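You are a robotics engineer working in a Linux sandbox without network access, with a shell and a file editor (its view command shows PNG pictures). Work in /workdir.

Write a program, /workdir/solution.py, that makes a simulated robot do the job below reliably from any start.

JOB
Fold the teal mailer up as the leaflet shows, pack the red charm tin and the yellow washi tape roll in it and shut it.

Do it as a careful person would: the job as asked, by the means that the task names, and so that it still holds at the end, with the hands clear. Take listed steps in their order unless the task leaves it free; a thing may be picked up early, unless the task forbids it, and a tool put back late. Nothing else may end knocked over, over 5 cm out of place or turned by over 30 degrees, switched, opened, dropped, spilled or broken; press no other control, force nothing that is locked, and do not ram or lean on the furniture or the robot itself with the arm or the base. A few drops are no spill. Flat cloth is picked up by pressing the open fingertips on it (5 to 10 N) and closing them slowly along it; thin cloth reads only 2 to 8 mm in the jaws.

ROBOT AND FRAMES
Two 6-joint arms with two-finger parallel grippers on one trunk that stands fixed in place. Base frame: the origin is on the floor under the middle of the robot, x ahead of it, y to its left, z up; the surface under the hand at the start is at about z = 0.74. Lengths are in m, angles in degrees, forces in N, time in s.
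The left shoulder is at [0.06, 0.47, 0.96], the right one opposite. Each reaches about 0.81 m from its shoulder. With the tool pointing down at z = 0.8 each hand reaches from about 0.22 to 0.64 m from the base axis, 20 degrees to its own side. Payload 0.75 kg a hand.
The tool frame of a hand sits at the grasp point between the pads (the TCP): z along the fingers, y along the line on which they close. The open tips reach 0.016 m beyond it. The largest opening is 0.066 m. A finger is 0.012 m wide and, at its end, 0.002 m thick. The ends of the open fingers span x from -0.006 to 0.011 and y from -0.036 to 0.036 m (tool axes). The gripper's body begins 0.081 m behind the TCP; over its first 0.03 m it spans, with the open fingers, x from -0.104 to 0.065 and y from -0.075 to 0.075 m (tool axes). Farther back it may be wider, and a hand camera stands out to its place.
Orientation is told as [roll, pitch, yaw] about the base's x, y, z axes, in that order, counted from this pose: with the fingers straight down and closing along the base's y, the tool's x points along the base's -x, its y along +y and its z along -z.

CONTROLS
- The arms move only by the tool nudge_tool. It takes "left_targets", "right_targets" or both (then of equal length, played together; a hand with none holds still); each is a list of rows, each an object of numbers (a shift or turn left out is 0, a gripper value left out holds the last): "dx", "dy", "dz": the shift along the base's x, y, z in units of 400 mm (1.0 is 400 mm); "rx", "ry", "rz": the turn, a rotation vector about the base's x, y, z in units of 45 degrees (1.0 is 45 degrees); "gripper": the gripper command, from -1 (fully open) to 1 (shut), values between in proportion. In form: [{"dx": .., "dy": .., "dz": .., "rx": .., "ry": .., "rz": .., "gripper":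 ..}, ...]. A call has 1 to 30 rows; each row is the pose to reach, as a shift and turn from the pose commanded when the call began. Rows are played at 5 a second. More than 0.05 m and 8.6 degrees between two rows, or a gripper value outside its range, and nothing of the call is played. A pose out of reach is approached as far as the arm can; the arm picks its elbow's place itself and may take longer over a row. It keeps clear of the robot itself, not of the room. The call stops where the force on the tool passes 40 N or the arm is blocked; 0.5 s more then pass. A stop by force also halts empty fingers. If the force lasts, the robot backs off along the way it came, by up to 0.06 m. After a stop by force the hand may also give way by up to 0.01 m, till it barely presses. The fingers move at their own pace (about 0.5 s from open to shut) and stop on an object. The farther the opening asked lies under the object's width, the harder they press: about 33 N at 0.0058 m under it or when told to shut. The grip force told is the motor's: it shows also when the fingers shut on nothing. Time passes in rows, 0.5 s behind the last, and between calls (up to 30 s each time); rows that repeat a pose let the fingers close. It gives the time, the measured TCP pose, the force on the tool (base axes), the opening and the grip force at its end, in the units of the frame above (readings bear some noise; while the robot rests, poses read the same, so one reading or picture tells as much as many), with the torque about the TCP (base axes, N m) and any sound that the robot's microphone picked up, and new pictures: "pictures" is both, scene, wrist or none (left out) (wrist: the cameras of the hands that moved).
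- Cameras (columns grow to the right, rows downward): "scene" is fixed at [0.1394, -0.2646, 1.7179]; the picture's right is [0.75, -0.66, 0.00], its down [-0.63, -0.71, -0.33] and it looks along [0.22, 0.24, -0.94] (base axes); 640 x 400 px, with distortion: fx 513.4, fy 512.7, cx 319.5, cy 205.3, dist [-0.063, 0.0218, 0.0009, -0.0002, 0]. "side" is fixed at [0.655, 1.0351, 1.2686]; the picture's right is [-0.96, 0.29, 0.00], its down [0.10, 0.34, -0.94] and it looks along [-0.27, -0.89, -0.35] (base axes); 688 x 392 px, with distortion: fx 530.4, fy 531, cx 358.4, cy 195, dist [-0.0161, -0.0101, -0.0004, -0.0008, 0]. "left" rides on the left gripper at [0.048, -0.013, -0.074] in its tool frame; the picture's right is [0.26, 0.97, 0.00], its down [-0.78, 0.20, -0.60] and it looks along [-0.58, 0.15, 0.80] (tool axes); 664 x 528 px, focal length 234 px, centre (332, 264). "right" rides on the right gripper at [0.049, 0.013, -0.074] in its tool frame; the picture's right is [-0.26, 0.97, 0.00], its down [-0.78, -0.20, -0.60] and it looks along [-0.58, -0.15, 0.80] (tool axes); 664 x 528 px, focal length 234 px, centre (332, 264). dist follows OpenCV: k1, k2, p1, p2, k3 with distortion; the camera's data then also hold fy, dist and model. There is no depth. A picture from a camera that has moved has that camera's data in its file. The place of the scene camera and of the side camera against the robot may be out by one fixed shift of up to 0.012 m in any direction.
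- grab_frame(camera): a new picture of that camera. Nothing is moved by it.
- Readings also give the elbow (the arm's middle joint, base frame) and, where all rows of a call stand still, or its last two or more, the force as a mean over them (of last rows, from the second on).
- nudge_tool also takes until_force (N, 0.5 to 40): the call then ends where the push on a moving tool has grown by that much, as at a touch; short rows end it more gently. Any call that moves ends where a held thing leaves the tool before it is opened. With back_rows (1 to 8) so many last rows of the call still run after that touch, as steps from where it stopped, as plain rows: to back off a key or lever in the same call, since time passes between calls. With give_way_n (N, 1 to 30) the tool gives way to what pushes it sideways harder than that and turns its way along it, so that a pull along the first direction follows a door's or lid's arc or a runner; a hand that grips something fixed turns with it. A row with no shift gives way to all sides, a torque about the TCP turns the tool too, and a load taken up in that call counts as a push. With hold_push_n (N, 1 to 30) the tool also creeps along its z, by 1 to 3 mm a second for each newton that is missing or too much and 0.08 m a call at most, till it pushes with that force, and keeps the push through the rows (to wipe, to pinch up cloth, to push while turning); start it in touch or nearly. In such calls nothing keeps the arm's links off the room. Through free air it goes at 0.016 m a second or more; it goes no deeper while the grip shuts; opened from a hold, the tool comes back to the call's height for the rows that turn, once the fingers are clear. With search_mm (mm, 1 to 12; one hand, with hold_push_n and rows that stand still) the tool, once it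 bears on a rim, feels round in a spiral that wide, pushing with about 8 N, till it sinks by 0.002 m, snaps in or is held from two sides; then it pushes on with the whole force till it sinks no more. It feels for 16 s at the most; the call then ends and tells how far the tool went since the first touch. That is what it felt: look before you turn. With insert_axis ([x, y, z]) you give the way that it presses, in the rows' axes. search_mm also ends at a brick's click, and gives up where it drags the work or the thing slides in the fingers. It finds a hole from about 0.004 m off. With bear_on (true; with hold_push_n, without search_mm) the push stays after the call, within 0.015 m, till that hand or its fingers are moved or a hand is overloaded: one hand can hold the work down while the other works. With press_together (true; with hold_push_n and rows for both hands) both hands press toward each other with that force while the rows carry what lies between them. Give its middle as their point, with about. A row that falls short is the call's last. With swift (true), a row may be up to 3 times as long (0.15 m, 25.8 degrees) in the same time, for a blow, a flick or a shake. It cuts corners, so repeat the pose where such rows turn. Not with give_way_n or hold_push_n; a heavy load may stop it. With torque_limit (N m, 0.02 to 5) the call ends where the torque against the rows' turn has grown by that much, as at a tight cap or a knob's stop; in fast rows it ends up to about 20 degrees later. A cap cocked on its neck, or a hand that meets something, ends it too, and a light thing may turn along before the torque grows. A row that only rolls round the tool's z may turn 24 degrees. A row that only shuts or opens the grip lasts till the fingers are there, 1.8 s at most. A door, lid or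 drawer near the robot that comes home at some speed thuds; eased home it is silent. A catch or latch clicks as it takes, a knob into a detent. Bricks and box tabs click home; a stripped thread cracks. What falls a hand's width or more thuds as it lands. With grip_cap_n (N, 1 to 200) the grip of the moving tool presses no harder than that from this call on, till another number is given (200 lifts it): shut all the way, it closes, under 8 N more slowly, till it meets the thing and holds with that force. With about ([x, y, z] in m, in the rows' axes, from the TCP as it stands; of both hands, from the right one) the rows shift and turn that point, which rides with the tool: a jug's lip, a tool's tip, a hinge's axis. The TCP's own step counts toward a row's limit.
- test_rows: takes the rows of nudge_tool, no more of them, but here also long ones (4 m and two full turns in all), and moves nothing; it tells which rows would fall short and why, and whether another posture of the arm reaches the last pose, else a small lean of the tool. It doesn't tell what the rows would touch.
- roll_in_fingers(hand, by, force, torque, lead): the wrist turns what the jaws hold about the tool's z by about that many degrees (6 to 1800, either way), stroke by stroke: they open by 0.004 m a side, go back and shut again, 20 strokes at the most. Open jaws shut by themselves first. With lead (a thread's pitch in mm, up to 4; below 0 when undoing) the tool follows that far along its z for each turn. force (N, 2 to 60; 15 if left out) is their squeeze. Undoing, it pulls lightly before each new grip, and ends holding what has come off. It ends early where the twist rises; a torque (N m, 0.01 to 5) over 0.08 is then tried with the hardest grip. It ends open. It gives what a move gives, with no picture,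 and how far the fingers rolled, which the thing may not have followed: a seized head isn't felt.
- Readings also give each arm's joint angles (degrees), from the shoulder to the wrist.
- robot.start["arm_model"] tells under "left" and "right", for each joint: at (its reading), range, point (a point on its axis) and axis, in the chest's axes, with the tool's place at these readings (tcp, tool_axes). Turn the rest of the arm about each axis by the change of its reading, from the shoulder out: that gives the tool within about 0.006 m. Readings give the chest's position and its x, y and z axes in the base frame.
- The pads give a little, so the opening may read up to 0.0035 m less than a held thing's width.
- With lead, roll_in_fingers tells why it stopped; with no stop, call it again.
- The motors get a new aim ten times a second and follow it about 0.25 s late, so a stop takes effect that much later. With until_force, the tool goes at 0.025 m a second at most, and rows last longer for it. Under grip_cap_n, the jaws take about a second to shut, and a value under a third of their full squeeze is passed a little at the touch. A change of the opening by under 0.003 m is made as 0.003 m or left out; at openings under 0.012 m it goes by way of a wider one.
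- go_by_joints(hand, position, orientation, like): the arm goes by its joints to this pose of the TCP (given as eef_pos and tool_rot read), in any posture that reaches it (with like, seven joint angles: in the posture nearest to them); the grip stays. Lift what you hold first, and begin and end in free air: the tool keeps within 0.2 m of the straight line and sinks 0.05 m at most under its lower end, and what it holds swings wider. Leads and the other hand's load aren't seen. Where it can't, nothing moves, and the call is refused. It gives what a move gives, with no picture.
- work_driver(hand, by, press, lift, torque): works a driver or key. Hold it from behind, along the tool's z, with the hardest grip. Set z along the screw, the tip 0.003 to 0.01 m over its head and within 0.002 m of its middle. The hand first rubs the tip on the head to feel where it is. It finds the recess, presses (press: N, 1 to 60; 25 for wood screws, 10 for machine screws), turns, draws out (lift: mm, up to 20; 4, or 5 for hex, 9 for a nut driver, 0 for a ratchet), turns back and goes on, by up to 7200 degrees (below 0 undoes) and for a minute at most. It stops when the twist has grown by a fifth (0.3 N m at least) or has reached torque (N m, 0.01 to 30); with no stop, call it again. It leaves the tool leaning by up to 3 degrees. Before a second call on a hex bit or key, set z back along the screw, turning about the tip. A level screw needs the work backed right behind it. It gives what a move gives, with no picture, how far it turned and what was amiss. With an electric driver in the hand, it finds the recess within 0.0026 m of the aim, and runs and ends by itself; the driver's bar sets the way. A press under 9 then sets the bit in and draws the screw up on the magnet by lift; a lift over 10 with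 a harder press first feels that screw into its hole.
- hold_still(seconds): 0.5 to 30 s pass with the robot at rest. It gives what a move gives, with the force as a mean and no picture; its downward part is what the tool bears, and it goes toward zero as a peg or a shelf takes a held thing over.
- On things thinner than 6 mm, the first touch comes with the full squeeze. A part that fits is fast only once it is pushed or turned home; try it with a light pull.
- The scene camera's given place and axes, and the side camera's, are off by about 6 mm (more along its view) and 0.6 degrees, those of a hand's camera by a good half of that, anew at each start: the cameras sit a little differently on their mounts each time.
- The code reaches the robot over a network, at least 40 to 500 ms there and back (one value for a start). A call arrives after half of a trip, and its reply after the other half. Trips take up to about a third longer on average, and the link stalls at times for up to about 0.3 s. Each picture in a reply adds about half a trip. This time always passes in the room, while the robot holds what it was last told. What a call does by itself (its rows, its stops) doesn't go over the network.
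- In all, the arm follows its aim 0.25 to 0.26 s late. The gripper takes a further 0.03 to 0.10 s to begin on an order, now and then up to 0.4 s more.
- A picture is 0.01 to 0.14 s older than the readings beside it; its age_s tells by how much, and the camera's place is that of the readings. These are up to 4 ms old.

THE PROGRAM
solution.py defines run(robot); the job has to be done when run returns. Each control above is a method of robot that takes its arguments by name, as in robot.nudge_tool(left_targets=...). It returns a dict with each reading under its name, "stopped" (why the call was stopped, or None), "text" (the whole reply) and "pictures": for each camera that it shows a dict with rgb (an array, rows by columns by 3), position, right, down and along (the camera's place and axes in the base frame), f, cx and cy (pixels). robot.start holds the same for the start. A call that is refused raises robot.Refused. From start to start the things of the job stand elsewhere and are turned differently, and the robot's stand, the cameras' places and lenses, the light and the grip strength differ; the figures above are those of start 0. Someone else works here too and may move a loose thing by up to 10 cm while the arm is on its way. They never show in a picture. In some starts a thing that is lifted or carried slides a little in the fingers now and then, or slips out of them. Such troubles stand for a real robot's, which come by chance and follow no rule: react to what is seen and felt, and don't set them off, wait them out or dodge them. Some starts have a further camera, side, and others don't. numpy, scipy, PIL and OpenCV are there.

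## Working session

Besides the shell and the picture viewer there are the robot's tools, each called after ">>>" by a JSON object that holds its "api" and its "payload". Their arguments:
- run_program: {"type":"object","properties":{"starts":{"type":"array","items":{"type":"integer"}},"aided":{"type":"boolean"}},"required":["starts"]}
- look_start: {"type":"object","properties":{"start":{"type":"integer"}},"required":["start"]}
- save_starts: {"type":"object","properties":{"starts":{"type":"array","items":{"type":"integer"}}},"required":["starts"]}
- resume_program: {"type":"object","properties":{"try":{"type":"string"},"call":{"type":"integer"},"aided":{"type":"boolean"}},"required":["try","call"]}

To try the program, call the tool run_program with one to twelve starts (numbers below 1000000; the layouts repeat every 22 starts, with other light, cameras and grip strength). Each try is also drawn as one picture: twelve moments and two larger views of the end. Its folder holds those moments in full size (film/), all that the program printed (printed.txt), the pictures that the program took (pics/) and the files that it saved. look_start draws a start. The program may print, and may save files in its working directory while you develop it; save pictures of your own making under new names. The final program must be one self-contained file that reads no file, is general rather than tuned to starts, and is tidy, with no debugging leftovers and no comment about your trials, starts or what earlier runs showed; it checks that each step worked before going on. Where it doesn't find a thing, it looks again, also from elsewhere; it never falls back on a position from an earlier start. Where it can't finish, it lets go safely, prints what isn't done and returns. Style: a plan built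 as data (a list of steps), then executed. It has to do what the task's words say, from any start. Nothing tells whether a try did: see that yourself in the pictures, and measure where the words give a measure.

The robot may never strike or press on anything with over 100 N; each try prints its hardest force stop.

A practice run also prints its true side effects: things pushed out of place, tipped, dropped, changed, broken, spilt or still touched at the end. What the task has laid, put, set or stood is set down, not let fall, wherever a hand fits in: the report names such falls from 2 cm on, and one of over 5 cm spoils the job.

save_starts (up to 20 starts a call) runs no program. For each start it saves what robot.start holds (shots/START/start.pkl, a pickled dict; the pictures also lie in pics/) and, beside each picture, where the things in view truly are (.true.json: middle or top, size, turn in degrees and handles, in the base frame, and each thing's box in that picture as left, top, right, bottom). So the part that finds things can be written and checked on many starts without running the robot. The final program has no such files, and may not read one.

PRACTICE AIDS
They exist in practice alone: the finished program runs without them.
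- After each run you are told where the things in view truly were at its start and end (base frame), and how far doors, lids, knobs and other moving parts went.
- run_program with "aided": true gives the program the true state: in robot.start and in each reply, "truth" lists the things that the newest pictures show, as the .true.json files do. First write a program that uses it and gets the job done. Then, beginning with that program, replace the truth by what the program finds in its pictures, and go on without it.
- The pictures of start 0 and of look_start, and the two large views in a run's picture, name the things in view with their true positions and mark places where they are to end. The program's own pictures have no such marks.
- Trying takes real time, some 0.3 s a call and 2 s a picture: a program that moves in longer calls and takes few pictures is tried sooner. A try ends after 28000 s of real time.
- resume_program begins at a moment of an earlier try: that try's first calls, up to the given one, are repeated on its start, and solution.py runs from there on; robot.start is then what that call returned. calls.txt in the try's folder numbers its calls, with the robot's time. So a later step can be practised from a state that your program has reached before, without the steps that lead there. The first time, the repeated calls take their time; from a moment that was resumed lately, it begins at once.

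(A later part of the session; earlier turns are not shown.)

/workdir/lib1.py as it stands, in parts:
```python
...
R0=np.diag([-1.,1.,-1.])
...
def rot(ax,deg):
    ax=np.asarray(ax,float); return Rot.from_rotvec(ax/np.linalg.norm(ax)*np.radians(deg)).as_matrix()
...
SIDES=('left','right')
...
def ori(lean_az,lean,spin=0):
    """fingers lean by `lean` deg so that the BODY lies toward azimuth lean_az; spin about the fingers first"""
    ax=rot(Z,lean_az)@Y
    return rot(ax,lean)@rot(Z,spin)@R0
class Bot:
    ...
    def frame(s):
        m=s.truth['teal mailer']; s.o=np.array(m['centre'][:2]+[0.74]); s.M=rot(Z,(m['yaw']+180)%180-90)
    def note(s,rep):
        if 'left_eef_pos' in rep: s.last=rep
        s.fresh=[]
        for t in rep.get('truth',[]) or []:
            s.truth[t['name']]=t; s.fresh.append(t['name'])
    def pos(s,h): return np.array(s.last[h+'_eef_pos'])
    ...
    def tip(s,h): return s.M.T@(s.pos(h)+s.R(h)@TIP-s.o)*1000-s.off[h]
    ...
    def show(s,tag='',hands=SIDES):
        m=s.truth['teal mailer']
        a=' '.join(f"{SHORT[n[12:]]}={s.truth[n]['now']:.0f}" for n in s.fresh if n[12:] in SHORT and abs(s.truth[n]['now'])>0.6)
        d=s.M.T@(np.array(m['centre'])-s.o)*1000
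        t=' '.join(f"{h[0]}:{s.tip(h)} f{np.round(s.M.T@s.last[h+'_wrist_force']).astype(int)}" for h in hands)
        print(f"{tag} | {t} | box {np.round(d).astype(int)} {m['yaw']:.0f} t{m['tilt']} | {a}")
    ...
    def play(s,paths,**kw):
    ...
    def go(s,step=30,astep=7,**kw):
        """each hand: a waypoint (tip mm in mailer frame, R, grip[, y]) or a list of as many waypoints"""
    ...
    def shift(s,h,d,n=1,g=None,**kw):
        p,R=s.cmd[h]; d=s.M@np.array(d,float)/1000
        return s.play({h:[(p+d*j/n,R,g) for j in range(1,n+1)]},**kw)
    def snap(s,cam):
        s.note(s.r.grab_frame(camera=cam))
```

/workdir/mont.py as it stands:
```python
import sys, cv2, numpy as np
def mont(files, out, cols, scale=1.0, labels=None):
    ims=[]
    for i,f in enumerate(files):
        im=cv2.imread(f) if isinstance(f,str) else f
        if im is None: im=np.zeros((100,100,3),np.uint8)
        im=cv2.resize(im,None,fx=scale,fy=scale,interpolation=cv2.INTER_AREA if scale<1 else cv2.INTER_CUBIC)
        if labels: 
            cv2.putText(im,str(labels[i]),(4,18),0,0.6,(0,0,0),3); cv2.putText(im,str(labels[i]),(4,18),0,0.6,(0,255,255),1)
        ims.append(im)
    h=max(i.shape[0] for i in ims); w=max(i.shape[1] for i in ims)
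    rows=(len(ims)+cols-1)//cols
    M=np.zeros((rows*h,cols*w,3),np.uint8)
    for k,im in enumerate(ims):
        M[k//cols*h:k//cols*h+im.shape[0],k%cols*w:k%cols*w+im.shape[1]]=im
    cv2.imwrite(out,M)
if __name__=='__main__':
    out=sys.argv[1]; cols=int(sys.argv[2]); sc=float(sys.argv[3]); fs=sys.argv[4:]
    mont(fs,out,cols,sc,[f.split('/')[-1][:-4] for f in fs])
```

>>> {"api": "run_program", "payload": {"starts": [19], "aided": true}}

```text
start 19: the program ran to its end; ended at 21 s after 23 calls; force stops 1, the hardest at 40 N; side effects: swap box is still touched; picture: runs/005_start19/film.png
truly, at the start (base frame, m): teal mailer middle [0.351, 0.036, 0.741], turned -95.0 degrees; red charm tin middle [0.399, -0.3, 0.749], turned -104.0 degrees; teal mailer inside top [0.355, 0.035, 0.743], turned -95.0 degrees; yellow washi tape roll middle [0.412, 0.369, 0.748], turned -105.0 degrees; teal mailer left wall top middle [0.363, 0.186, 0.741], turned to 0.0 degrees (shut 90.0, open 0.0); teal mailer left inner wall middle [0.366, 0.218, 0.741], turned to 0.0 degrees (shut 90.0, open 0.0); teal mailer left outer wall middle [0.361, 0.153, 0.741], turned to -0.0 degrees (shut 90.0, open 0.0); teal mailer left back ear middle [0.444, 0.138, 0.741], turned to 0.0 degrees (shut 90.0, open 0.0); teal mailer left front ear middle [0.275, 0.152, 0.741], turned to -0.0 degrees (shut 90.0, open 0.0); teal mailer left lid wing middle [0.53, 0.12, 0.741], turned to 0.0 degrees (shut 90.0, open 0.0); teal mailer back wall middle [0.437, 0.029, 0.741], turned to -0.0 degrees (shut 90.0, open 0.0); teal mailer front wall middle [0.265, 0.043, 0.741], turned to 0.0 degrees (shut 90.0, open 0.0); teal mailer right wall top middle [0.338,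 -0.115, 0.741], turned to 0.0 degrees (shut 90.0, open 0.0); teal mailer right inner wall middle [0.336, -0.147, 0.741], turned to 0.0 degrees (shut 90.0, open 0.0); teal mailer right outer wall middle [0.341, -0.082, 0.741], turned to -0.0 degrees (shut 90.0, open 0.0); teal mailer right front ear middle [0.257, -0.067, 0.741], turned to -0.0 degrees (shut 90.0, open 0.0)
truly, at the end (base frame, m): teal mailer middle [0.354, 0.033, 0.741], turned -95.0 degrees; red charm tin middle [0.399, -0.3, 0.749], turned -104.0 degrees; teal mailer inside top [0.358, 0.032, 0.743], turned -95.0 degrees; yellow washi tape roll middle [0.412, 0.369, 0.748], turned -105.0 degrees; teal mailer right inner wall middle [0.339, -0.15, 0.742], turned to -0.0 degrees (shut 90.0, open 0.0); teal mailer left outer wall middle [0.363, 0.15, 0.742], turned to 0.0 degrees (shut 90.0, open 0.0); teal mailer right wall top middle [0.341, -0.118, 0.742], turned to -0.0 degrees (shut 90.0, open 0.0); teal mailer left wall top middle [0.366, 0.183, 0.742], turned to -0.0 degrees (shut 90.0, open 0.0); teal mailer back wall middle [0.44, 0.026, 0.741], turned to -0.0 degrees (shut 90.0, open 0.0); teal mailer front wall middle [0.268, 0.04, 0.742], turned to 0.1 degrees (shut 90.0, open 0.0); teal mailer right outer wall middle [0.344, -0.085, 0.742], turned to 0.0 degrees (shut 90.0, open 0.0); teal mailer left back ear middle [0.447, 0.135, 0.742], turned to 0.0 degrees (shut 90.0, open 0.0); teal mailer left front ear middle [0.278, 0.149, 0.742], turned to 0.0 degrees (shut 90.0, open 0.0); teal mailer left inner wall middle [0.369, 0.215, 0.742], turned to -0.0 degrees (shut 90.0, open 0.0); teal mailer right front ear middle [0.26, -0.07, 0.742], turned to -0.0 degrees (shut 90.0, open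 0.0); teal mailer right back ear middle [0.429, -0.084, 0.742], turned to 0.0 degrees (shut 90.0, open 0.0)
truly, parts that move: teal mailer left wall top turns from 90 (shut) to 0 (open) degrees: 0 at the start, 0 to 0 on the way, -0 at the end; teal mailer left inner wall turns from 90 (shut) to 0 (open) degrees: 0 at the start, 0 to 0 on the way, -0 at the end; teal mailer left outer wall turns from 90 (shut) to 0 (open) degrees: -0 at the start, -0 to -0 on the way, 0 at the end; teal mailer left back ear turns from 90 (shut) to 0 (open) degrees: 0 at the start, 0 to 0 on the way, 0 at the end; teal mailer left front ear turns from 90 (shut) to 0 (open) degrees: -0 at the start, -0 to -0 on the way, 0 at the end; teal mailer left lid wing turns from 90 (shut) to 0 (open) degrees: 0 at the start, 0 to 0 on the way, 0 at the end; teal mailer back wall turns from 90 (shut) to 0 (open) degrees: -0 at the start, -0 to -0 on the way, -0 at the end; teal mailer front wall turns from 90 (shut) to 0 (open) degrees: 0 at the start, 0 to 0.1 on the way, 0.1 at the end
above | l:[-4.5 44.6 20.9] f[-5  5  3] r:[  -1.3 -230.3   26.2] f[-1 -2  3] | box [0 0 1] -95 t0 | 
touch L | l:[-1.7 41.6  1.1] f[ 0 -2  1] r:[  -1.5 -230.6   25.2] f[-1 -1  0] | box [ 1 -2  1] -95 t0 | 
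press L | l:[-0.7 40.2  0.8] f[-5  6 16] r:[  -1.4 -230.5   25.2] f[-1  0 -1] | box [ 2 -4  1] -95 t0 | 
touch R | l:[-0.4 39.7  1. ] f[0 0 3] r:[  -3.  -231.     1.5] f[-1 -1  1] | box [ 2 -4  1] -95 t0 | 
press R | l:[-0.4 39.8  1.1] f[0 1 1] r:[  -1.5 -229.9    1.9] f[-4 -4  9] | box [ 2 -4  1] -95 t0 | 
in | l:[-0.3 39.8  1.1] f[0 0 1] r:[  -1.6 -229.9    1.7] f[ -9 -13  15] | box [ 2 -4  1] -95 t0 | 
in | l:[-0.2 39.8  1.2] f[ 0 -1  1] r:[  -0.6 -229.     1.8] f[-12 -19  22] | box [ 2 -4  1] -95 t0 | 
  STOPPED stopped in row 1 (right hand): the force on the tool passed its limit at 40 N (the readings are from after the stop); the commanded pose is now the measured one
in | l:[-0.5 39.7  1.3] f[-1  1  1] r:[   1.7 -224.7    4.3] f[0 0 1] | box [ 2 -4  1] -95 t0 | 
in | l:[-0.3 39.7  1.1] f[ 0 -1  2] r:[  -0.8 -223.8    4.1] f[-3 -2  2] | box [ 2 -4  1] -95 t0 | 
in | l:[-0.3 39.7  1.1] f[1 0 1] r:[  -1.4 -218.6    3.2] f[-4 -4  4] | box [ 2 -4  1] -95 t0 | 
in | l:[-0.3 39.7  1.1] f[0 0 1] r:[  -0.9 -214.     2.5] f[-5 -4  4] | box [ 2 -4  1] -95 t0 | 
in | l:[-0.1 40.   1.1] f[0 1 1] r:[   0.3 -212.     3. ] f[-4 -8  6] | box [ 3 -4  1] -95 t0 | 
up | l:[-0.  40.1  1.2] f[ 0 -1  1] r:[   0.4 -211.8    2.9] f[-1 -4  1] | box [ 3 -3  1] -95 t0 | 
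up | l:[-0.  40.1  1.2] f[ 0 -1  0] r:[  -1.5 -211.5    3.4] f[ 0 -1 -4] | box [ 3 -3  1] -95 t0 | 
up | l:[-0.  40.1  1.2] f[0 0 1] r:[  -2.7 -209.5    8. ] f[ 0  0 -6] | box [ 3 -3  1] -95 t0 | 
up | l:[-0.  40.1  1.2] f[2 0 0] r:[  -3.1 -208.4   13.3] f[ 0  0 -6] | box [ 3 -3  1] -95 t0 | 
up | l:[-0.  40.1  1.2] f[1 0 1] r:[  -2.1 -207.4   18.3] f[ 0  0 -6] | box [ 3 -3  1] -95 t0 | 
up | l:[-0.  40.1  1.2] f[ 0  0 -1] r:[  -2.3 -206.3   23.3] f[-1 -1 -6] | box [ 3 -3  1] -95 t0 | 
end | l:[-0.  40.1  1.2] f[ 0  0 -1] r:[  -2.3 -206.3   23.3] f[-1 -1 -6] | box [ 3 -3  1] -95 t0 |
```

```bash
cd /workdir; p=runs/005_start19/pics; ls $p | grep png | tr '\n' ' '; python3 mont.py v/a.png 2 1.0 $(ls $p/*right.png | tail -3) $(ls $p/*scene.png | tail -1)
```

```text
000_left.png 000_right.png 000_scene.png 000_side.png 001_scene.png 007_right.png 007_scene.png 016_right.png 017_scene.png 024_right.png 025_scene.png 
```

View /workdir/v/a.png

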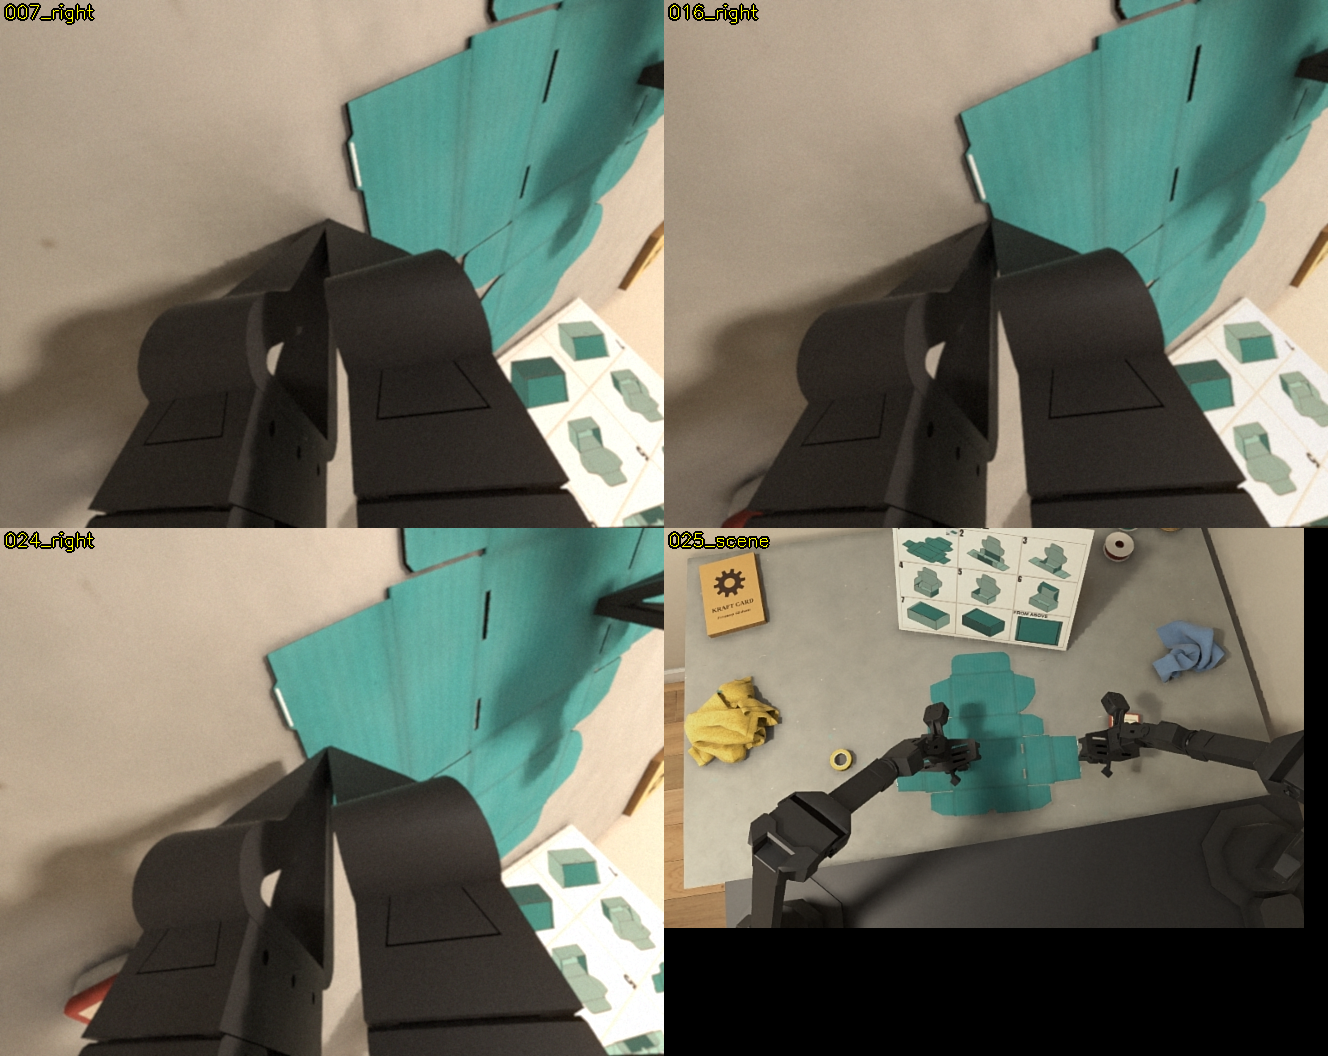

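```bash
cd /workdir; cat > e3.py <<'E'
def run(robot):
    b=Bot(robot)
    RL=ori(90,20); RR=ori(-90,30)
    b.go(left=((0,150,150),RL,1),right=((0,-240,120),RR,1),pictures='scene')
    b.go(left=((0,40,20),RL,1),right=((0,-228,20),RR,1)); b.show('above')
    b.shift('left',(0,0,-35),4,until_force=4); b.show('touch L')
    b.shift('left',(0,0,0),4,hold_push_n=15,bear_on=True); b.show('press L'); print(b.last['text'][-300:])
    b.frame()
    b.shift('right',(0,0,-35),4,until_force=4); b.show('touch R')
    z=b.tip('right')[2]
    b.go(right=((0,-224,z+1),RR),step=3); b.show('hover')
    b.go(right=[((0,-204,z+1),RR),((0,-203,z+20),RR)],step=3,pictures='both'); b.show('lift')
    b.go(right=[((0,-180,z+20),RR)],step=3,pictures='both'); b.show('in')
E
cat lib1.py e3.py > solution.py
```

```text
(no output)
```

>>> {"api": "run_program", "payload": {"starts": [19], "aided": true}}

```text
start 19: the program ran to its end; ended at 16 s after 8 calls; force stops 0; side effects: swap box is still touched; picture: runs/006_start19/film.png
truly, at the start (base frame, m): teal mailer middle [0.351, 0.036, 0.741], turned -95.0 degrees; red charm tin middle [0.399, -0.3, 0.749], turned -104.0 degrees; teal mailer inside top [0.355, 0.035, 0.743], turned -95.0 degrees; yellow washi tape roll middle [0.412, 0.369, 0.748], turned -105.0 degrees; teal mailer left wall top middle [0.363, 0.186, 0.741], turned to 0.0 degrees (shut 90.0, open 0.0); teal mailer left inner wall middle [0.366, 0.218, 0.741], turned to 0.0 degrees (shut 90.0, open 0.0); teal mailer left outer wall middle [0.361, 0.153, 0.741], turned to -0.0 degrees (shut 90.0, open 0.0); teal mailer left back ear middle [0.444, 0.138, 0.741], turned to 0.0 degrees (shut 90.0, open 0.0); teal mailer left front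 ear middle [0.275, 0.152, 0.741], turned to -0.0 degrees (shut 90.0, open 0.0); teal mailer left lid wing middle [0.53, 0.12, 0.741], turned to 0.0 degrees (shut 90.0, open 0.0); teal mailer back wall middle [0.437, 0.029, 0.741], turned to -0.0 degrees (shut 90.0, open 0.0); teal mailer front wall middle [0.265, 0.043, 0.741], turned to 0.0 degrees (shut 90.0, open 0.0); teal mailer right wall top middle [0.338, -0.115, 0.741], turned to 0.0 degrees (shut 90.0, open 0.0); teal mailer right inner wall middle [0.336, -0.147, 0.741], turned to 0.0 degrees (shut 90.0, open 0.0); teal mailer right outer wall middle [0.341, -0.082, 0.741], turned to -0.0 degrees (shut 90.0, open 0.0); teal mailer right front ear middle [0.257, -0.067, 0.741], turned to -0.0 degrees (shut 90.0, open 0.0)
truly, at the end (base frame, m): teal mailer middle [0.356, 0.028, 0.741], turned -94.0 degrees; red charm tin middle [0.399, -0.3, 0.749], turned -104.0 degrees; teal mailer inside top [0.36, 0.027, 0.743], turned -94.0 degrees; yellow washi tape roll middle [0.412, 0.369, 0.748], turned -105.0 degrees; teal mailer right inner wall middle [0.342, -0.155, 0.742], turned to -0.0 degrees (shut 90.0, open 0.0); teal mailer right wall top middle [0.344, -0.123, 0.742], turned to -0.0 degrees (shut 90.0, open 0.0); teal mailer left outer wall middle [0.365, 0.145, 0.742], turned to 0.0 degrees (shut 90.0, open 0.0); teal mailer right outer wall middle [0.347, -0.09, 0.742], turned to 0.1 degrees (shut 90.0, open 0.0); teal mailer left wall top middle [0.368, 0.178, 0.742], turned to -0.0 degrees (shut 90.0, open 0.0); teal mailer front wall middle [0.271, 0.034, 0.742], turned to 0.1 degrees (shut 90.0, open 0.0); teal mailer back wall middle [0.442, 0.021, 0.741], turned to 0.0 degrees (shut 90.0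, open 0.0); teal mailer left back ear middle [0.449, 0.131, 0.742], turned to 0.0 degrees (shut 90.0, open 0.0); teal mailer left front ear middle [0.28, 0.144, 0.742], turned to 0.0 degrees (shut 90.0, open 0.0); teal mailer right front ear middle [0.263, -0.075, 0.742], turned to -0.0 degrees (shut 90.0, open 0.0); teal mailer right back ear middle [0.432, -0.089, 0.742], turned to 0.0 degrees (shut 90.0, open 0.0); teal mailer left inner wall middle [0.37, 0.21, 0.742], turned to -0.0 degrees (shut 90.0, open 0.0)
truly, parts that move: teal mailer left wall top turns from 90 (shut) to 0 (open) degrees: 0 at the start, 0 to 0 on the way, -0 at the end; teal mailer left inner wall turns from 90 (shut) to 0 (open) degrees: 0 at the start, 0 to 0 on the way, -0 at the end; teal mailer left outer wall turns from 90 (shut) to 0 (open) degrees: -0 at the start, -0 to -0 on the way, 0 at the end; teal mailer left back ear turns from 90 (shut) to 0 (open) degrees: 0 at the start, 0 to 0 on the way, 0 at the end; teal mailer left front ear turns from 90 (shut) to 0 (open) degrees: -0 at the start, -0 to -0 on the way, 0 at the end; teal mailer left lid wing turns from 90 (shut) to 0 (open) degrees: 0 at the start, 0 to 0 on the way, 0 at the end; teal mailer back wall turns from 90 (shut) to 0 (open) degrees: -0 at the start, -0 to -0 on the way, 0 at the end; teal mailer front wall turns from 90 (shut) to 0 (open) degrees: 0 at the start, 0 to 0.1 on the way, 0.1 at the end
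above | l:[-4.2 44.7 21.1] f[-5  4  3] r:[  -1.3 -229.9   26. ] f[-1 -1  3] | box [0 0 1] -95 t0 | 
touch L | l:[-2.  42.1  1.6] f[0 0 1] r:[  -1.6 -230.4   25.3] f[-2 -1 -1] | box [ 1 -2  1] -95 t0 | 
press L | l:[ 2.2 37.   1.1] f[-8  9 19] r:[  -1.4 -230.3   25.4] f[-2 -1  0] | box [ 6 -7  1] -94 t0 | 
rasp_force: 20.7
right_joint angles: [32.7, 22.1, 0.0, 129.6, 71.3, 24.8, -27.3]
right_elbow: [0.201, -0.379, 1.216]
left joints allow a turn about the tool's z of: [190.0, -150.0]
chest position: [-0.0003, 0.0002, 0.9601]
chest axes: [[1.0, 0.0, 0.0003], [0.0, 1.0, -0.0001], [-0.0003, 0.0001, 1.0]]
touch R | l:[-2.5 43.3  1.1] f[-7  8 15] r:[ -12.9 -224.6    1.5] f[ 0  1 -1] | box [ 0 -1  1] -94 t0 | 
hover | l:[-2.3 43.1  1.1] f[-8  9 17] r:[  -4.9 -227.6    3.9] f[-4 -3  1] | box [ 0 -1  1] -94 t0 | 
lift | l:[-2.2 43.1  1.1] f[-5  7 16] r:[  -4.8 -209.1   15.8] f[ 1  0 -5] | box [ 0 -1  1] -94 t0 | 
in | l:[-2.1 42.9  1.1] f[-5  6 16] r:[  -2.6 -184.5   24.3] f[-3 -3  4] | box [ 0 -1  1] -94 t0 |
```

```bash
cd /workdir; cat > e3.py <<'E'
def run(robot):
    b=Bot(robot)
    RL=ori(90,5); RR=ori(-90,15)
    b.go(left=((0,150,150),RL,1),right=((0,-240,120),RR,-1),pictures='scene')
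    b.go(left=((0,40,20),RL,1),right=((0,-228,20),RR,-1,-33)); b.show('above')
    b.shift('left',(0,0,-35),4,until_force=4); b.show('touch L')
    try: b.shift('left',(0,0,0),4,hold_push_n=15,bear_on=True,insert_axis=[0,0,-1])
    except robot.Refused as e:
        print(e); b.shift('left',(0,0,0),4,hold_push_n=15,bear_on=True)
    b.show('press L')
    b.shift('right',(0,0,-35),4,until_force=4); b.show('touch R')
    b.snap('right')
    def seq(ds,**kw):
        p,R=b.cmd['right']; return b.play({'right':[(p+b.M@np.array(d)/1000,R,None) for d in ds]},**kw)
    seq([(0,3*k,-2) for k in range(1,11)],pictures='wrist'); b.show('in')
    seq([(0,2*k,0) for k in range(1,4)]+[(0,6+k*0.5,3*k) for k in range(1,9)],pictures='both'); b.show('up')
E
cat lib1.py e3.py > solution.py
```

```text
(no output)
```

>>> {"api": "run_program", "payload": {"starts": [19], "aided": true}}

```text
start 19: the program ran to its end; ended at 15 s after 8 calls; force stops 0; side effects: swap box is still touched; swap box right inner is still touched; picture: runs/007_start19/film.png
truly, at the start (base frame, m): teal mailer middle [0.351, 0.036, 0.741], turned -95.0 degrees; red charm tin middle [0.399, -0.3, 0.749], turned -104.0 degrees; teal mailer inside top [0.355, 0.035, 0.743], turned -95.0 degrees; yellow washi tape roll middle [0.412, 0.369, 0.748], turned -105.0 degrees; teal mailer left wall top middle [0.363, 0.186, 0.741], turned to 0.0 degrees (shut 90.0, open 0.0); teal mailer left inner wall middle [0.366, 0.218, 0.741], turned to 0.0 degrees (shut 90.0, open 0.0); teal mailer left outer wall middle [0.361, 0.153, 0.741], turned to -0.0 degrees (shut 90.0, open 0.0); teal mailer left back ear middle [0.444, 0.138, 0.741], turned to 0.0 degrees (shut 90.0, open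 0.0); teal mailer left front ear middle [0.275, 0.152, 0.741], turned to -0.0 degrees (shut 90.0, open 0.0); teal mailer left lid wing middle [0.53, 0.12, 0.741], turned to 0.0 degrees (shut 90.0, open 0.0); teal mailer back wall middle [0.437, 0.029, 0.741], turned to -0.0 degrees (shut 90.0, open 0.0); teal mailer front wall middle [0.265, 0.043, 0.741], turned to 0.0 degrees (shut 90.0, open 0.0); teal mailer right wall top middle [0.338, -0.115, 0.741], turned to 0.0 degrees (shut 90.0, open 0.0); teal mailer right inner wall middle [0.336, -0.147, 0.741], turned to 0.0 degrees (shut 90.0, open 0.0); teal mailer right outer wall middle [0.341, -0.082, 0.741], turned to -0.0 degrees (shut 90.0, open 0.0); teal mailer right front ear middle [0.257, -0.067, 0.741], turned to -0.0 degrees (shut 90.0, open 0.0)
truly, at the end (base frame, m): teal mailer middle [0.355, 0.032, 0.741], turned -94.0 degrees; red charm tin middle [0.399, -0.3, 0.749], turned -104.0 degrees; teal mailer inside top [0.359, 0.032, 0.743], turned -94.0 degrees; yellow washi tape roll middle [0.412, 0.369, 0.748], turned -105.0 degrees; teal mailer right inner wall middle [0.341, -0.151, 0.747], turned to 0.5 degrees (shut 90.0, open 0.0); teal mailer right wall top middle [0.343, -0.118, 0.744], turned to 0.8 degrees (shut 90.0, open 0.0); teal mailer right outer wall middle [0.346, -0.086, 0.743], turned to 2.7 degrees (shut 90.0, open 0.0); teal mailer left outer wall middle [0.364, 0.15, 0.741], turned to 0.0 degrees (shut 90.0, open 0.0); teal mailer back wall middle [0.441, 0.025, 0.742], turned to 0.0 degrees (shut 90.0, open 0.0); teal mailer front wall middle [0.269, 0.038, 0.742], turned to 0.1 degrees (shut 90.0, open 0.0); teal mailer left wall top middle [0.366, 0.182, 0.742], turned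 to -0.0 degrees (shut 90.0, open 0.0); teal mailer left back ear middle [0.448, 0.135, 0.742], turned to 0.0 degrees (shut 90.0, open 0.0); teal mailer left front ear middle [0.279, 0.148, 0.742], turned to 0.0 degrees (shut 90.0, open 0.0); teal mailer right front ear middle [0.262, -0.071, 0.742], turned to -0.0 degrees (shut 90.0, open 0.0); teal mailer right back ear middle [0.431, -0.084, 0.742], turned to 0.3 degrees (shut 90.0, open 0.0); teal mailer left inner wall middle [0.369, 0.215, 0.742], turned to -0.0 degrees (shut 90.0, open 0.0)
truly, parts that move: teal mailer left wall top turns from 90 (shut) to 0 (open) degrees: 0 at the start, 0 to 0 on the way, -0 at the end; teal mailer left inner wall turns from 90 (shut) to 0 (open) degrees: 0 at the start, 0 to 0 on the way, -0 at the end; teal mailer left outer wall turns from 90 (shut) to 0 (open) degrees: -0 at the start, -0 to -0 on the way, 0 at the end; teal mailer left back ear turns from 90 (shut) to 0 (open) degrees: 0 at the start, 0 to 0 on the way, 0 at the end; teal mailer left front ear turns from 90 (shut) to 0 (open) degrees: -0 at the start, -0 to -0 on the way, 0 at the end; teal mailer left lid wing turns from 90 (shut) to 0 (open) degrees: 0 at the start, 0 to 0 on the way, 0 at the end; teal mailer back wall turns from 90 (shut) to 0 (open) degrees: -0 at the start, -0 to -0 on the way, 0 at the end; teal mailer front wall turns from 90 (shut) to 0 (open) degrees: 0 at the start, 0 to 0.1 on the way, 0.1 at the end
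above | l:[-4.1 44.8 21.1] f[-5  5  3] r:[  -3.7 -202.6   31.9] f[-4 -4  3] | box [0 0 1] -95 t0 | 
touch L | l:[-2.  43.2  1.5] f[0 0 2] r:[  -3.2 -201.9   31.7] f[0 0 0] | box [ 1 -1  1] -95 t0 | 
press L | l:[ 0.3 40.8  1.1] f[-10  10  24] r:[  -3.1 -201.9   31.7] f[0 0 1] | box [ 2 -4  1] -95 t0 | 
touch R | l:[ 0.5 40.4  1.2] f[-7  8 16] r:[  -1.3 -200.3    9.2] f[0 0 1] | box [ 3 -4  1] -95 t0 | 
in | l:[ 0.8 40.3  1.1] f[-7  9 16] r:[  -2.1 -182.8    8.2] f[ -8 -17  13] | box [ 3 -4  1] -95 t0 | 
up | l:[ 1.3 41.1  1.2] f[-8  9 16] r:[  -0.2 -181.8   14.3] f[-1 -8 -8] | box [ 4 -4  1] -94 t0 | tR=1 oR=3
```

```bash
cd /workdir; cat > e4.py <<'E'
def run(robot):
    b=Bot(robot)
    RL=ori(90,20); RR=ori(180,12,-90)
    b.go(left=((0,150,150),RL,1),right=((-60,-100,150),RR,-1),pictures='scene')
    yy=-33
    b.go(left=((30,65,20),RL,1),right=((-128,-50,20),RR,-1,yy)); b.show('above')
    b.shift('left',(0,0,-35),4,until_force=4); b.show('touch L')
    b.shift('left',(0,0,0),4,hold_push_n=15,bear_on=True,insert_axis=[0,0,-1])
    b.show('press L')
    b.shift('right',(0,0,-35),4,until_force=4); b.show('touch R')
    b.snap('right')
    def arc(a,r): return ((-56.5-r*np.cos(np.radians(a)),-50,r*np.sin(np.radians(a))),RR,-1,yy)
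    b.go(right=((-103,-50,-1),RR,-1,yy),step=3); b.show('in')
    for a in (10,20,30,40):
        b.go(right=arc(a,47),step=3); b.show(f'arc {a}')
    b.snap('side'); b.snap('scene')
    for u in (-80,-70,-60):
        b.go(right=((u,-50,32),RR,-1,yy),step=3); b.show(f'u {u}')
    b.go(right=((-115,-50,32),RR,-1,yy),step=10); b.show('release')
    for u,z in ((-50,32),(-35,32),(-20,25),(-15,12)):
        b.go(right=[((-50,-50,32),RR,-1,yy),((u,-50,z),RR,-1,yy)],step=10); b.show(f'u {u}')
        b.go(right=[((-50,-50,32),RR,-1,yy),((-115,-50,32),RR,-1,yy)],step=10); b.show('release')
    b.note(robot.hold_still(seconds=20)); b.show('wait'); b.snap('side')
E
cat lib1.py e4.py > solution.py
```

```text
(no output)
```

>>> {"api": "run_program", "payload": {"starts": [19], "aided": true}}

```text
start 19: the program ran to its end; ended at 65 s after 27 calls; force stops 0; side effects: swap box is still touched; picture: runs/008_start19/film.png
truly, at the start (base frame, m): teal mailer middle [0.351, 0.036, 0.741], turned -95.0 degrees; red charm tin middle [0.399, -0.3, 0.749], turned -104.0 degrees; teal mailer inside top [0.355, 0.035, 0.743], turned -95.0 degrees; yellow washi tape roll middle [0.412, 0.369, 0.748], turned -105.0 degrees; teal mailer left wall top middle [0.363, 0.186, 0.741], turned to 0.0 degrees (shut 90.0, open 0.0); teal mailer left inner wall middle [0.366, 0.218, 0.741], turned to 0.0 degrees (shut 90.0, open 0.0); teal mailer left outer wall middle [0.361, 0.153, 0.741], turned to -0.0 degrees (shut 90.0, open 0.0); teal mailer left back ear middle [0.444, 0.138, 0.741], turned to 0.0 degrees (shut 90.0, open 0.0); teal mailer left front ear middle [0.275, 0.152, 0.741], turned to -0.0 degrees (shut 90.0, open 0.0); teal mailer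 left lid wing middle [0.53, 0.12, 0.741], turned to 0.0 degrees (shut 90.0, open 0.0); teal mailer back wall middle [0.437, 0.029, 0.741], turned to -0.0 degrees (shut 90.0, open 0.0); teal mailer front wall middle [0.265, 0.043, 0.741], turned to 0.0 degrees (shut 90.0, open 0.0); teal mailer right wall top middle [0.338, -0.115, 0.741], turned to 0.0 degrees (shut 90.0, open 0.0); teal mailer right inner wall middle [0.336, -0.147, 0.741], turned to 0.0 degrees (shut 90.0, open 0.0); teal mailer right outer wall middle [0.341, -0.082, 0.741], turned to -0.0 degrees (shut 90.0, open 0.0); teal mailer right front ear middle [0.257, -0.067, 0.741], turned to -0.0 degrees (shut 90.0, open 0.0)
truly, at the end (base frame, m): teal mailer middle [0.356, 0.029, 0.741], turned -95.0 degrees; red charm tin middle [0.399, -0.3, 0.749], turned -104.0 degrees; teal mailer inside top [0.36, 0.029, 0.743], turned -95.0 degrees; yellow washi tape roll middle [0.412, 0.369, 0.748], turned -105.0 degrees; teal mailer left outer wall middle [0.366, 0.147, 0.742], turned to 0.0 degrees (shut 90.0, open 0.0); teal mailer front wall middle [0.27, 0.037, 0.742], turned to 0.1 degrees (shut 90.0, open 0.0); teal mailer left back ear middle [0.45, 0.131, 0.742], turned to 0.0 degrees (shut 90.0, open 0.0); teal mailer right front ear middle [0.262, -0.073, 0.742], turned to -0.0 degrees (shut 90.0, open 0.0); teal mailer left wall top middle [0.369, 0.179, 0.742], turned to -0.0 degrees (shut 90.0, open 0.0); teal mailer back wall middle [0.442, 0.022, 0.741], turned to 0.0 degrees (shut 90.0, open 0.0); teal mailer left inner wall middle [0.372, 0.212, 0.742], turned to -0.0 degrees (shut 90.0, open 0.0); teal mailer left front ear middle [0.281, 0.146, 0.742], turned to 0.0 degrees (shut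 90.0, open 0.0); teal mailer right outer wall middle [0.346, -0.088, 0.742], turned to 0.2 degrees (shut 90.0, open 0.0); teal mailer right wall top middle [0.343, -0.121, 0.742], turned to -0.0 degrees (shut 90.0, open 0.0); teal mailer left lid wing middle [0.535, 0.112, 0.742], turned to 0.0 degrees (shut 90.0, open 0.0); teal mailer lid middle [0.526, 0.014, 0.742], turned to -0.0 degrees (shut 90.0, open 0.0)
truly, parts that move: teal mailer left wall top turns from 90 (shut) to 0 (open) degrees: 0 at the start, 0 to 0 on the way, -0 at the end; teal mailer left inner wall turns from 90 (shut) to 0 (open) degrees: 0 at the start, 0 to 0 on the way, -0 at the end; teal mailer left outer wall turns from 90 (shut) to 0 (open) degrees: -0 at the start, -0 to -0 on the way, 0 at the end; teal mailer left back ear turns from 90 (shut) to 0 (open) degrees: 0 at the start, 0 to 0 on the way, 0 at the end; teal mailer left front ear turns from 90 (shut) to 0 (open) degrees: -0 at the start, -0 to -0 on the way, 0 at the end; teal mailer left lid wing turns from 90 (shut) to 0 (open) degrees: 0 at the start, 0 to 0 on the way, 0 at the end; teal mailer back wall turns from 90 (shut) to 0 (open) degrees: -0 at the start, -0 to -0 on the way, 0 at the end; teal mailer front wall turns from 90 (shut) to 0 (open) degrees: 0 at the start, 0 to 0.1 on the way, 0.1 at the end
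1] | box [ 1 -2  1] -95 t0 | 
press L | l:[30.4 64.1  0.9] f[-10   9  22] r:[-93.8 -56.3  28.8] f[0 1 1] | box [ 3 -5  1] -95 t0 | 
  ! right hand out of reach, approached as far as the arm can: row 2 (row 2: the arm would meet the robot's body; short by 0.008 m and 0.0 degrees)
touch R | l:[30.6 64.   1. ] f[-7  7 16] r:[-94.1 -54.3  24.7] f[-1 -2  3] | box [ 3 -5  1] -95 t0 | 
  ! right hand out of reach, approached as far as the arm can: row 3 (row 3: the arm would meet the robot's body; short by 0.004 m and 0.0 degrees)
in | l:[30.7 63.9  1. ] f[-6  6 16] r:[-93.3 -55.1  21. ] f[-3 -8  6] | box [ 3 -5  1] -95 t0 | 
  ! right hand out of reach, approached as far as the arm can: row 2 (row 2: the arm would meet the robot's body; short by 0.006 m and 0.0 degrees)
arc 10 | l:[30.7 63.9  1. ] f[-7  5 16] r:[-93.2 -54.9  21. ] f[-2 -8  5] | box [ 3 -5  1] -95 t0 | 
arc 20 | l:[30.8 63.8  1. ] f[-8  6 18] r:[-68.  -52.6  20.7] f[-3 -9  3] | box [ 4 -5  1] -95 t0 | 
arc 30 | l:[30.9 63.7  1. ] f[-8  7 18] r:[-64.5 -53.1  22.1] f[-2 -5 -2] | box [ 4 -5  1] -95 t0 | 
arc 40 | l:[31.  63.7  1. ] f[-7  7 16] r:[-59.9 -54.3  24.6] f[ 0 -3 -3] | box [ 4 -5  1] -95 t0 | 
u -80 | l:[31.1 63.8  1. ] f[-6  6 18] r:[-46.7 -52.1  31.6] f[-3 -7 -1] | box [ 4 -5  1] -95 t0 | 
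u -70 | l:[31.2 63.6  1.1] f[-5  6 17] r:[-36.8 -51.   35.3] f[-3 -8  1] | box [ 5 -6  1] -95 t0 | 
u -60 | l:[31.3 63.7  1.1] f[-7  6 17] r:[-27.  -50.6  36.6] f[ -5 -10   1] | box [ 5 -6  1] -95 t0 | 
release | l:[31.3 63.6  1.1] f[-6  6 17] r:[-80.6 -52.5  24.9] f[ 3 11 -5] | box [ 5 -6  1] -95 t0 | 
u -50 | l:[31.4 63.5  1.1] f[-6  4 17] r:[-15.4 -50.8  35.9] f[ -4 -10   1] | box [ 5 -6  1] -95 t0 | 
release | l:[31.5 63.4  1.1] f[-5  6 17] r:[-80.4 -52.7  24.9] f[ 3 11 -4] | box [ 5 -6  1] -95 t0 | 
u -35 | l:[31.6 63.3  1.1] f[-6  5 16] r:[ -1.9 -51.1  35.9] f[ -4 -10   2] | box [ 5 -6  1] -95 t0 | 
release | l:[31.6 63.2  1.1] f[-6  4 16] r:[-80.2 -53.1  25.1] f[ 3 12 -4] | box [ 5 -6  1] -95 t0 | 
u -20 | l:[31.6 63.1  1.1] f[-5  4 16] r:[ 13.3 -50.5  29.1] f[ -5 -10   2] | box [ 5 -6  1] -95 t0 | 
release | l:[31.7 63.   1.1] f[-5  4 17] r:[-80.5 -53.4  24.5] f[ 3 12 -5] | box [ 5 -6  1] -95 t0 | 
u -15 | l:[31.8 62.9  1.1] f[-5  4 16] r:[ 18.1 -52.6  15.9] f[-5 -9  4] | box [ 5 -6  1] -95 t0 | 
release | l:[31.9 62.8  1.1] f[-5  5 16] r:[-80.  -53.9  24.7] f[ 3 11 -5] | box [ 5 -6  1] -95 t0 | 
wait | l:[32.6 62.2  1.2] f[-3  3 16] r:[-79.9 -53.6  28.3] f[ 0  5 -4] | box [ 6 -7  1] -95 t0 |
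```

```bash
cd /workdir; sed -n '/^SH=/,/^if __name__/p' kin.py | head -n -1 > kinlib.py; cat > e5.py <<'E'
def run(robot):
    b=Bot(robot); b.o=np.array([0.34,0,0.74]); b.M=np.eye(3)
    rng=np.random.default_rng(int(b.last['left_eef_pos'][0]*1e4)); log=[]
    b.go(left=((0,150,200),R0,1),right=((0,-150,200),R0,1))
    st={h:np.array([0,s*150,120,0,0,0.]) for h,s in (('left',1),('right',-1))}
    for k in range(70):
        sc=[1,0.3,0.1,0.5,0.05][k%5]; w={}
        for h,s in (('left',1),('right',-1)):
            v=st[h]+sc*rng.normal(size=6)*[60,50,40,15,15,40]
            v=np.clip(v,[-50,110 if s>0 else -260,50,-10,-20,-60],[120,260 if s>0 else -110,180,35,20,60]); st[h]=v
            w[h]=(v[:3],rot(X,-s*v[3])@rot(Y,v[4])@rot(Z,v[5])@R0,1)
        r=b.go(step=[30,15,5][k%3],astep=[7,4,2][k%3],**w)
        e=dict(cmd=dict(b.cmd),q={h:r[h+'_joint angles'] for h in SIDES},p={h:(b.pos(h),b.R(h)) for h in SIDES},bad='out of reach' in r['text'] or r['stopped'],f={h:r[h+'_wrist_force'] for h in SIDES})
        if k%7==3:
            r=b.play({h:[(*b.cmd[h],None)]*5 for h in SIDES}); e['q2']={h:(b.pos(h),b.R(h)) for h in SIDES}
        log.append(e)
    pickle.dump(log,open('log.pkl','wb'))
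E
cat lib1.py e5.py > solution.py
```

```text
(no output)
```

>>> {"api": "run_program", "payload": {"starts": [4,9], "aided": true}}

```text
start 4: the program ran to its end; ended at 150 s after 82 calls; force stops 0; side effects: none; picture: runs/009_start4/film.png
truly, at the start (base frame, m): teal mailer middle [0.344, 0.051, 0.741], turned -91.0 degrees; red charm tin middle [0.48, -0.298, 0.749], turned -87.0 degrees; teal mailer inside top [0.348, 0.051, 0.743], turned -91.0 degrees; yellow washi tape roll middle [0.433, 0.339, 0.748], turned -84.0 degrees; teal mailer right inner wall middle [0.342, -0.132, 0.741], turned to 0.0 degrees (shut 90.0, open 0.0); teal mailer right wall top middle [0.342, -0.1, 0.741], turned to 0.0 degrees (shut 90.0, open 0.0); teal mailer right outer wall middle [0.343, -0.067, 0.741], turned to -0.0 degrees (shut 90.0, open 0.0); teal mailer right front ear middle [0.258, -0.058, 0.741], turned to -0.0 degrees (shut 90.0, open 0.0); teal mailer right back ear middle [0.427, -0.06, 0.741], turned to 0.0 degrees (shut 90.0, open 0.0); teal mailer left inner wall middle [0.346, 0.234, 0.741], turned to 0.0 degrees (shut 90.0, open 0.0); teal mailer left wall top middle [0.345, 0.202, 0.741], turned to 0.0 degrees (shut 90.0, open 0.0); teal mailer left outer wall middle [0.345, 0.169, 0.741], turned to -0.0 degrees (shut 90.0, open 0.0); teal mailer left back ear middle [0.43, 0.16, 0.741], turned to 0.0 degrees (shut 90.0, open 0.0); teal mailer left front ear middle [0.26, 0.162, 0.741], turned to -0.0 degrees (shut 90.0, open 0.0); teal mailer front wall middle [0.258, 0.052, 0.741], turned to 0.0 degrees (shut 90.0, open 0.0); teal mailer right lid wing middle [0.514, -0.049, 0.741], turned to 0.0 degrees (shut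 90.0, open 0.0)
truly, at the end (base frame, m): teal mailer middle [0.344, 0.051, 0.741], turned -91.0 degrees; red charm tin middle [0.48, -0.298, 0.749], turned -87.0 degrees; teal mailer inside top [0.348, 0.051, 0.743], turned -91.0 degrees; yellow washi tape roll middle [0.433, 0.339, 0.748], turned -84.0 degrees; teal mailer right inner wall middle [0.342, -0.132, 0.741], turned to 0.0 degrees (shut 90.0, open 0.0); teal mailer right wall top middle [0.342, -0.1, 0.741], turned to 0.0 degrees (shut 90.0, open 0.0); teal mailer right outer wall middle [0.343, -0.067, 0.741], turned to -0.0 degrees (shut 90.0, open 0.0); teal mailer right front ear middle [0.258, -0.058, 0.741], turned to -0.0 degrees (shut 90.0, open 0.0); teal mailer right back ear middle [0.427, -0.06, 0.741], turned to 0.0 degrees (shut 90.0, open 0.0); teal mailer left back ear middle [0.43, 0.16, 0.741], turned to 0.0 degrees (shut 90.0, open 0.0); teal mailer front wall middle [0.258, 0.052, 0.741], turned to 0.0 degrees (shut 90.0, open 0.0); teal mailer left lid wing middle [0.516, 0.148, 0.741], turned to 0.0 degrees (shut 90.0, open 0.0); teal mailer left outer wall middle [0.345, 0.169, 0.741], turned to -0.0 degrees (shut 90.0, open 0.0); teal mailer back wall middle [0.43, 0.05, 0.741], turned to -0.0 degrees (shut 90.0, open 0.0); teal mailer left wall top middle [0.345, 0.202, 0.741], turned to 0.0 degrees (shut 90.0, open 0.0); teal mailer lid middle [0.514, 0.049, 0.741], turned to -0.0 degrees (shut 90.0, open 0.0)
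truly, parts that move: teal mailer right inner wall turns from 90 (shut) to 0 (open) degrees: 0 at the start, 0 to 0 on the way, 0 at the end; teal mailer right wall top turns from 90 (shut) to 0 (open) degrees: 0 at the start, 0 to 0 on the way, 0 at the end; teal mailer right outer wall turns from 90 (shut) to 0 (open) degrees: -0 at the start, -0 to -0 on the way, -0 at the end; teal mailer right front ear turns from 90 (shut) to 0 (open) degrees: -0 at the start, -0 to -0 on the way, -0 at the end; teal mailer right back ear turns from 90 (shut) to 0 (open) degrees: 0 at the start, 0 to 0 on the way, 0 at the end; teal mailer left inner wall turns from 90 (shut) to 0 (open) degrees: 0 at the start, 0 to 0 on the way, 0 at the end; teal mailer left wall top turns from 90 (shut) to 0 (open) degrees: 0 at the start, 0 to 0 on the way, 0 at the end; teal mailer left outer wall turns from 90 (shut) to 0 (open) degrees: -0 at the start, -0 to -0 on the way, -0 at the end
  ! right hand out of reach, approached as far as the arm can: row 1 (row 1: the arm is stretched; short by 0.006 m and 3.0 degrees)
  ! left hand out of reach, approached as far as the arm can: row 6 (row 6: the arm can't take that pose from this posture; short by 0.003 m and 2.0 degrees)
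  ! left hand out of reach, approached as far as the arm can: row 1 (row 1: the arm can't take that pose from this posture; short by 0.004 m and 1.0 degrees)
  ! left hand out of reach, approached as far as the arm can: row 1 (row 1: the arm can't take that pose from this posture; short by 0.014 m and 6.0 degrees)
  ! left hand out of reach, approached as far as the arm can: row 1 (row 1: the arm can't take that pose from this posture; short by 0.009 m and 3.0 degrees)

start 9: the program ran to its end; ended at 151 s after 81 calls; force stops 0; side effects: none; picture: runs/009_start9/film.png
truly, at the start (base frame, m): teal mailer middle [0.344, -0.039, 0.741], turned -98.0 degrees; red charm tin middle [0.428, -0.336, 0.749], turned -58.0 degrees; teal mailer inside top [0.348, -0.04, 0.743], turned -98.0 degrees; yellow washi tape roll middle [0.489, 0.257, 0.748], turned -97.0 degrees; teal mailer right inner wall middle [0.317, -0.221, 0.741], turned to 0.0 degrees (shut 90.0, open 0.0); teal mailer right wall top middle [0.322, -0.189, 0.741], turned to 0.0 degrees (shut 90.0, open 0.0); teal mailer right outer wall middle [0.327, -0.156, 0.741], turned to -0.0 degrees (shut 90.0, open 0.0); teal mailer right back ear middle [0.412, -0.16, 0.741], turned to 0.0 degrees (shut 90.0, open 0.0); teal mailer left wall top middle [0.365, 0.11, 0.741], turned to 0.0 degrees (shut 90.0, open 0.0); teal mailer left inner wall middle [0.37, 0.142, 0.741], turned to 0.0 degrees (shut 90.0, open 0.0); teal mailer left outer wall middle [0.361, 0.077, 0.741], turned to -0.0 degrees (shut 90.0, open 0.0); teal mailer left front ear middle [0.276, 0.082, 0.741], turned to -0.0 degrees (shut 90.0, open 0.0); teal mailer right lid wing middle [0.499, -0.161, 0.741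], turned to 0.0 degrees (shut 90.0, open 0.0); teal mailer right front ear middle [0.244, -0.136, 0.741], turned to -0.0 degrees (shut 90.0, open 0.0); teal mailer left back ear middle [0.443, 0.057, 0.741], turned to 0.0 degrees (shut 90.0, open 0.0); teal mailer back wall middle [0.429, -0.052, 0.741], turned to -0.0 degrees (shut 90.0, open 0.0)
truly, at the end (base frame, m): teal mailer middle [0.344, -0.039, 0.741], turned -98.0 degrees; red charm tin middle [0.428, -0.336, 0.749], turned -58.0 degrees; teal mailer inside top [0.348, -0.04, 0.743], turned -98.0 degrees; yellow washi tape roll middle [0.489, 0.257, 0.748], turned -97.0 degrees; teal mailer right back ear middle [0.412, -0.16, 0.741], turned to 0.0 degrees (shut 90.0, open 0.0); teal mailer right lid wing middle [0.499, -0.161, 0.741], turned to 0.0 degrees (shut 90.0, open 0.0); teal mailer right inner wall middle [0.317, -0.221, 0.741], turned to 0.0 degrees (shut 90.0, open 0.0); teal mailer right wall top middle [0.322, -0.189, 0.741], turned to 0.0 degrees (shut 90.0, open 0.0); teal mailer right outer wall middle [0.327, -0.156, 0.741], turned to -0.0 degrees (shut 90.0, open 0.0); teal mailer left inner wall middle [0.37, 0.142, 0.741], turned to 0.0 degrees (shut 90.0, open 0.0); teal mailer left wall top middle [0.365, 0.11, 0.741], turned to 0.0 degrees (shut 90.0, open 0.0); teal mailer back wall middle [0.429, -0.052, 0.741], turned to -0.0 degrees (shut 90.0, open 0.0); teal mailer left outer wall middle [0.361, 0.077, 0.741], turned to -0.0 degrees (shut 90.0, open 0.0); teal mailer left back ear middle [0.443, 0.057, 0.741], turned to 0.0 degrees (shut 90.0, open 0.0); teal mailer lid middle [0.512, -0.064, 0.741], turned to -0.0 degrees (shut 90.0, open 0.0); teal mailer right front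 ear middle [0.244, -0.136, 0.741], turned to -0.0 degrees (shut 90.0, open 0.0)
truly, parts that move: teal mailer right inner wall turns from 90 (shut) to 0 (open) degrees: 0 at the start, 0 to 0 on the way, 0 at the end; teal mailer right wall top turns from 90 (shut) to 0 (open) degrees: 0 at the start, 0 to 0 on the way, 0 at the end; teal mailer right outer wall turns from 90 (shut) to 0 (open) degrees: -0 at the start, -0 to -0 on the way, -0 at the end; teal mailer right back ear turns from 90 (shut) to 0 (open) degrees: 0 at the start, 0 to 0 on the way, 0 at the end; teal mailer left wall top turns from 90 (shut) to 0 (open) degrees: 0 at the start, 0 to 0 on the way, 0 at the end; teal mailer left inner wall turns from 90 (shut) to 0 (open) degrees: 0 at the start, 0 to 0 on the way, 0 at the end; teal mailer left outer wall turns from 90 (shut) to 0 (open) degrees: -0 at the start, -0 to -0 on the way, -0 at the end; teal mailer left front ear turns from 90 (shut) to 0 (open) degrees: -0 at the start, -0 to -0 on the way, -0 at the end
```

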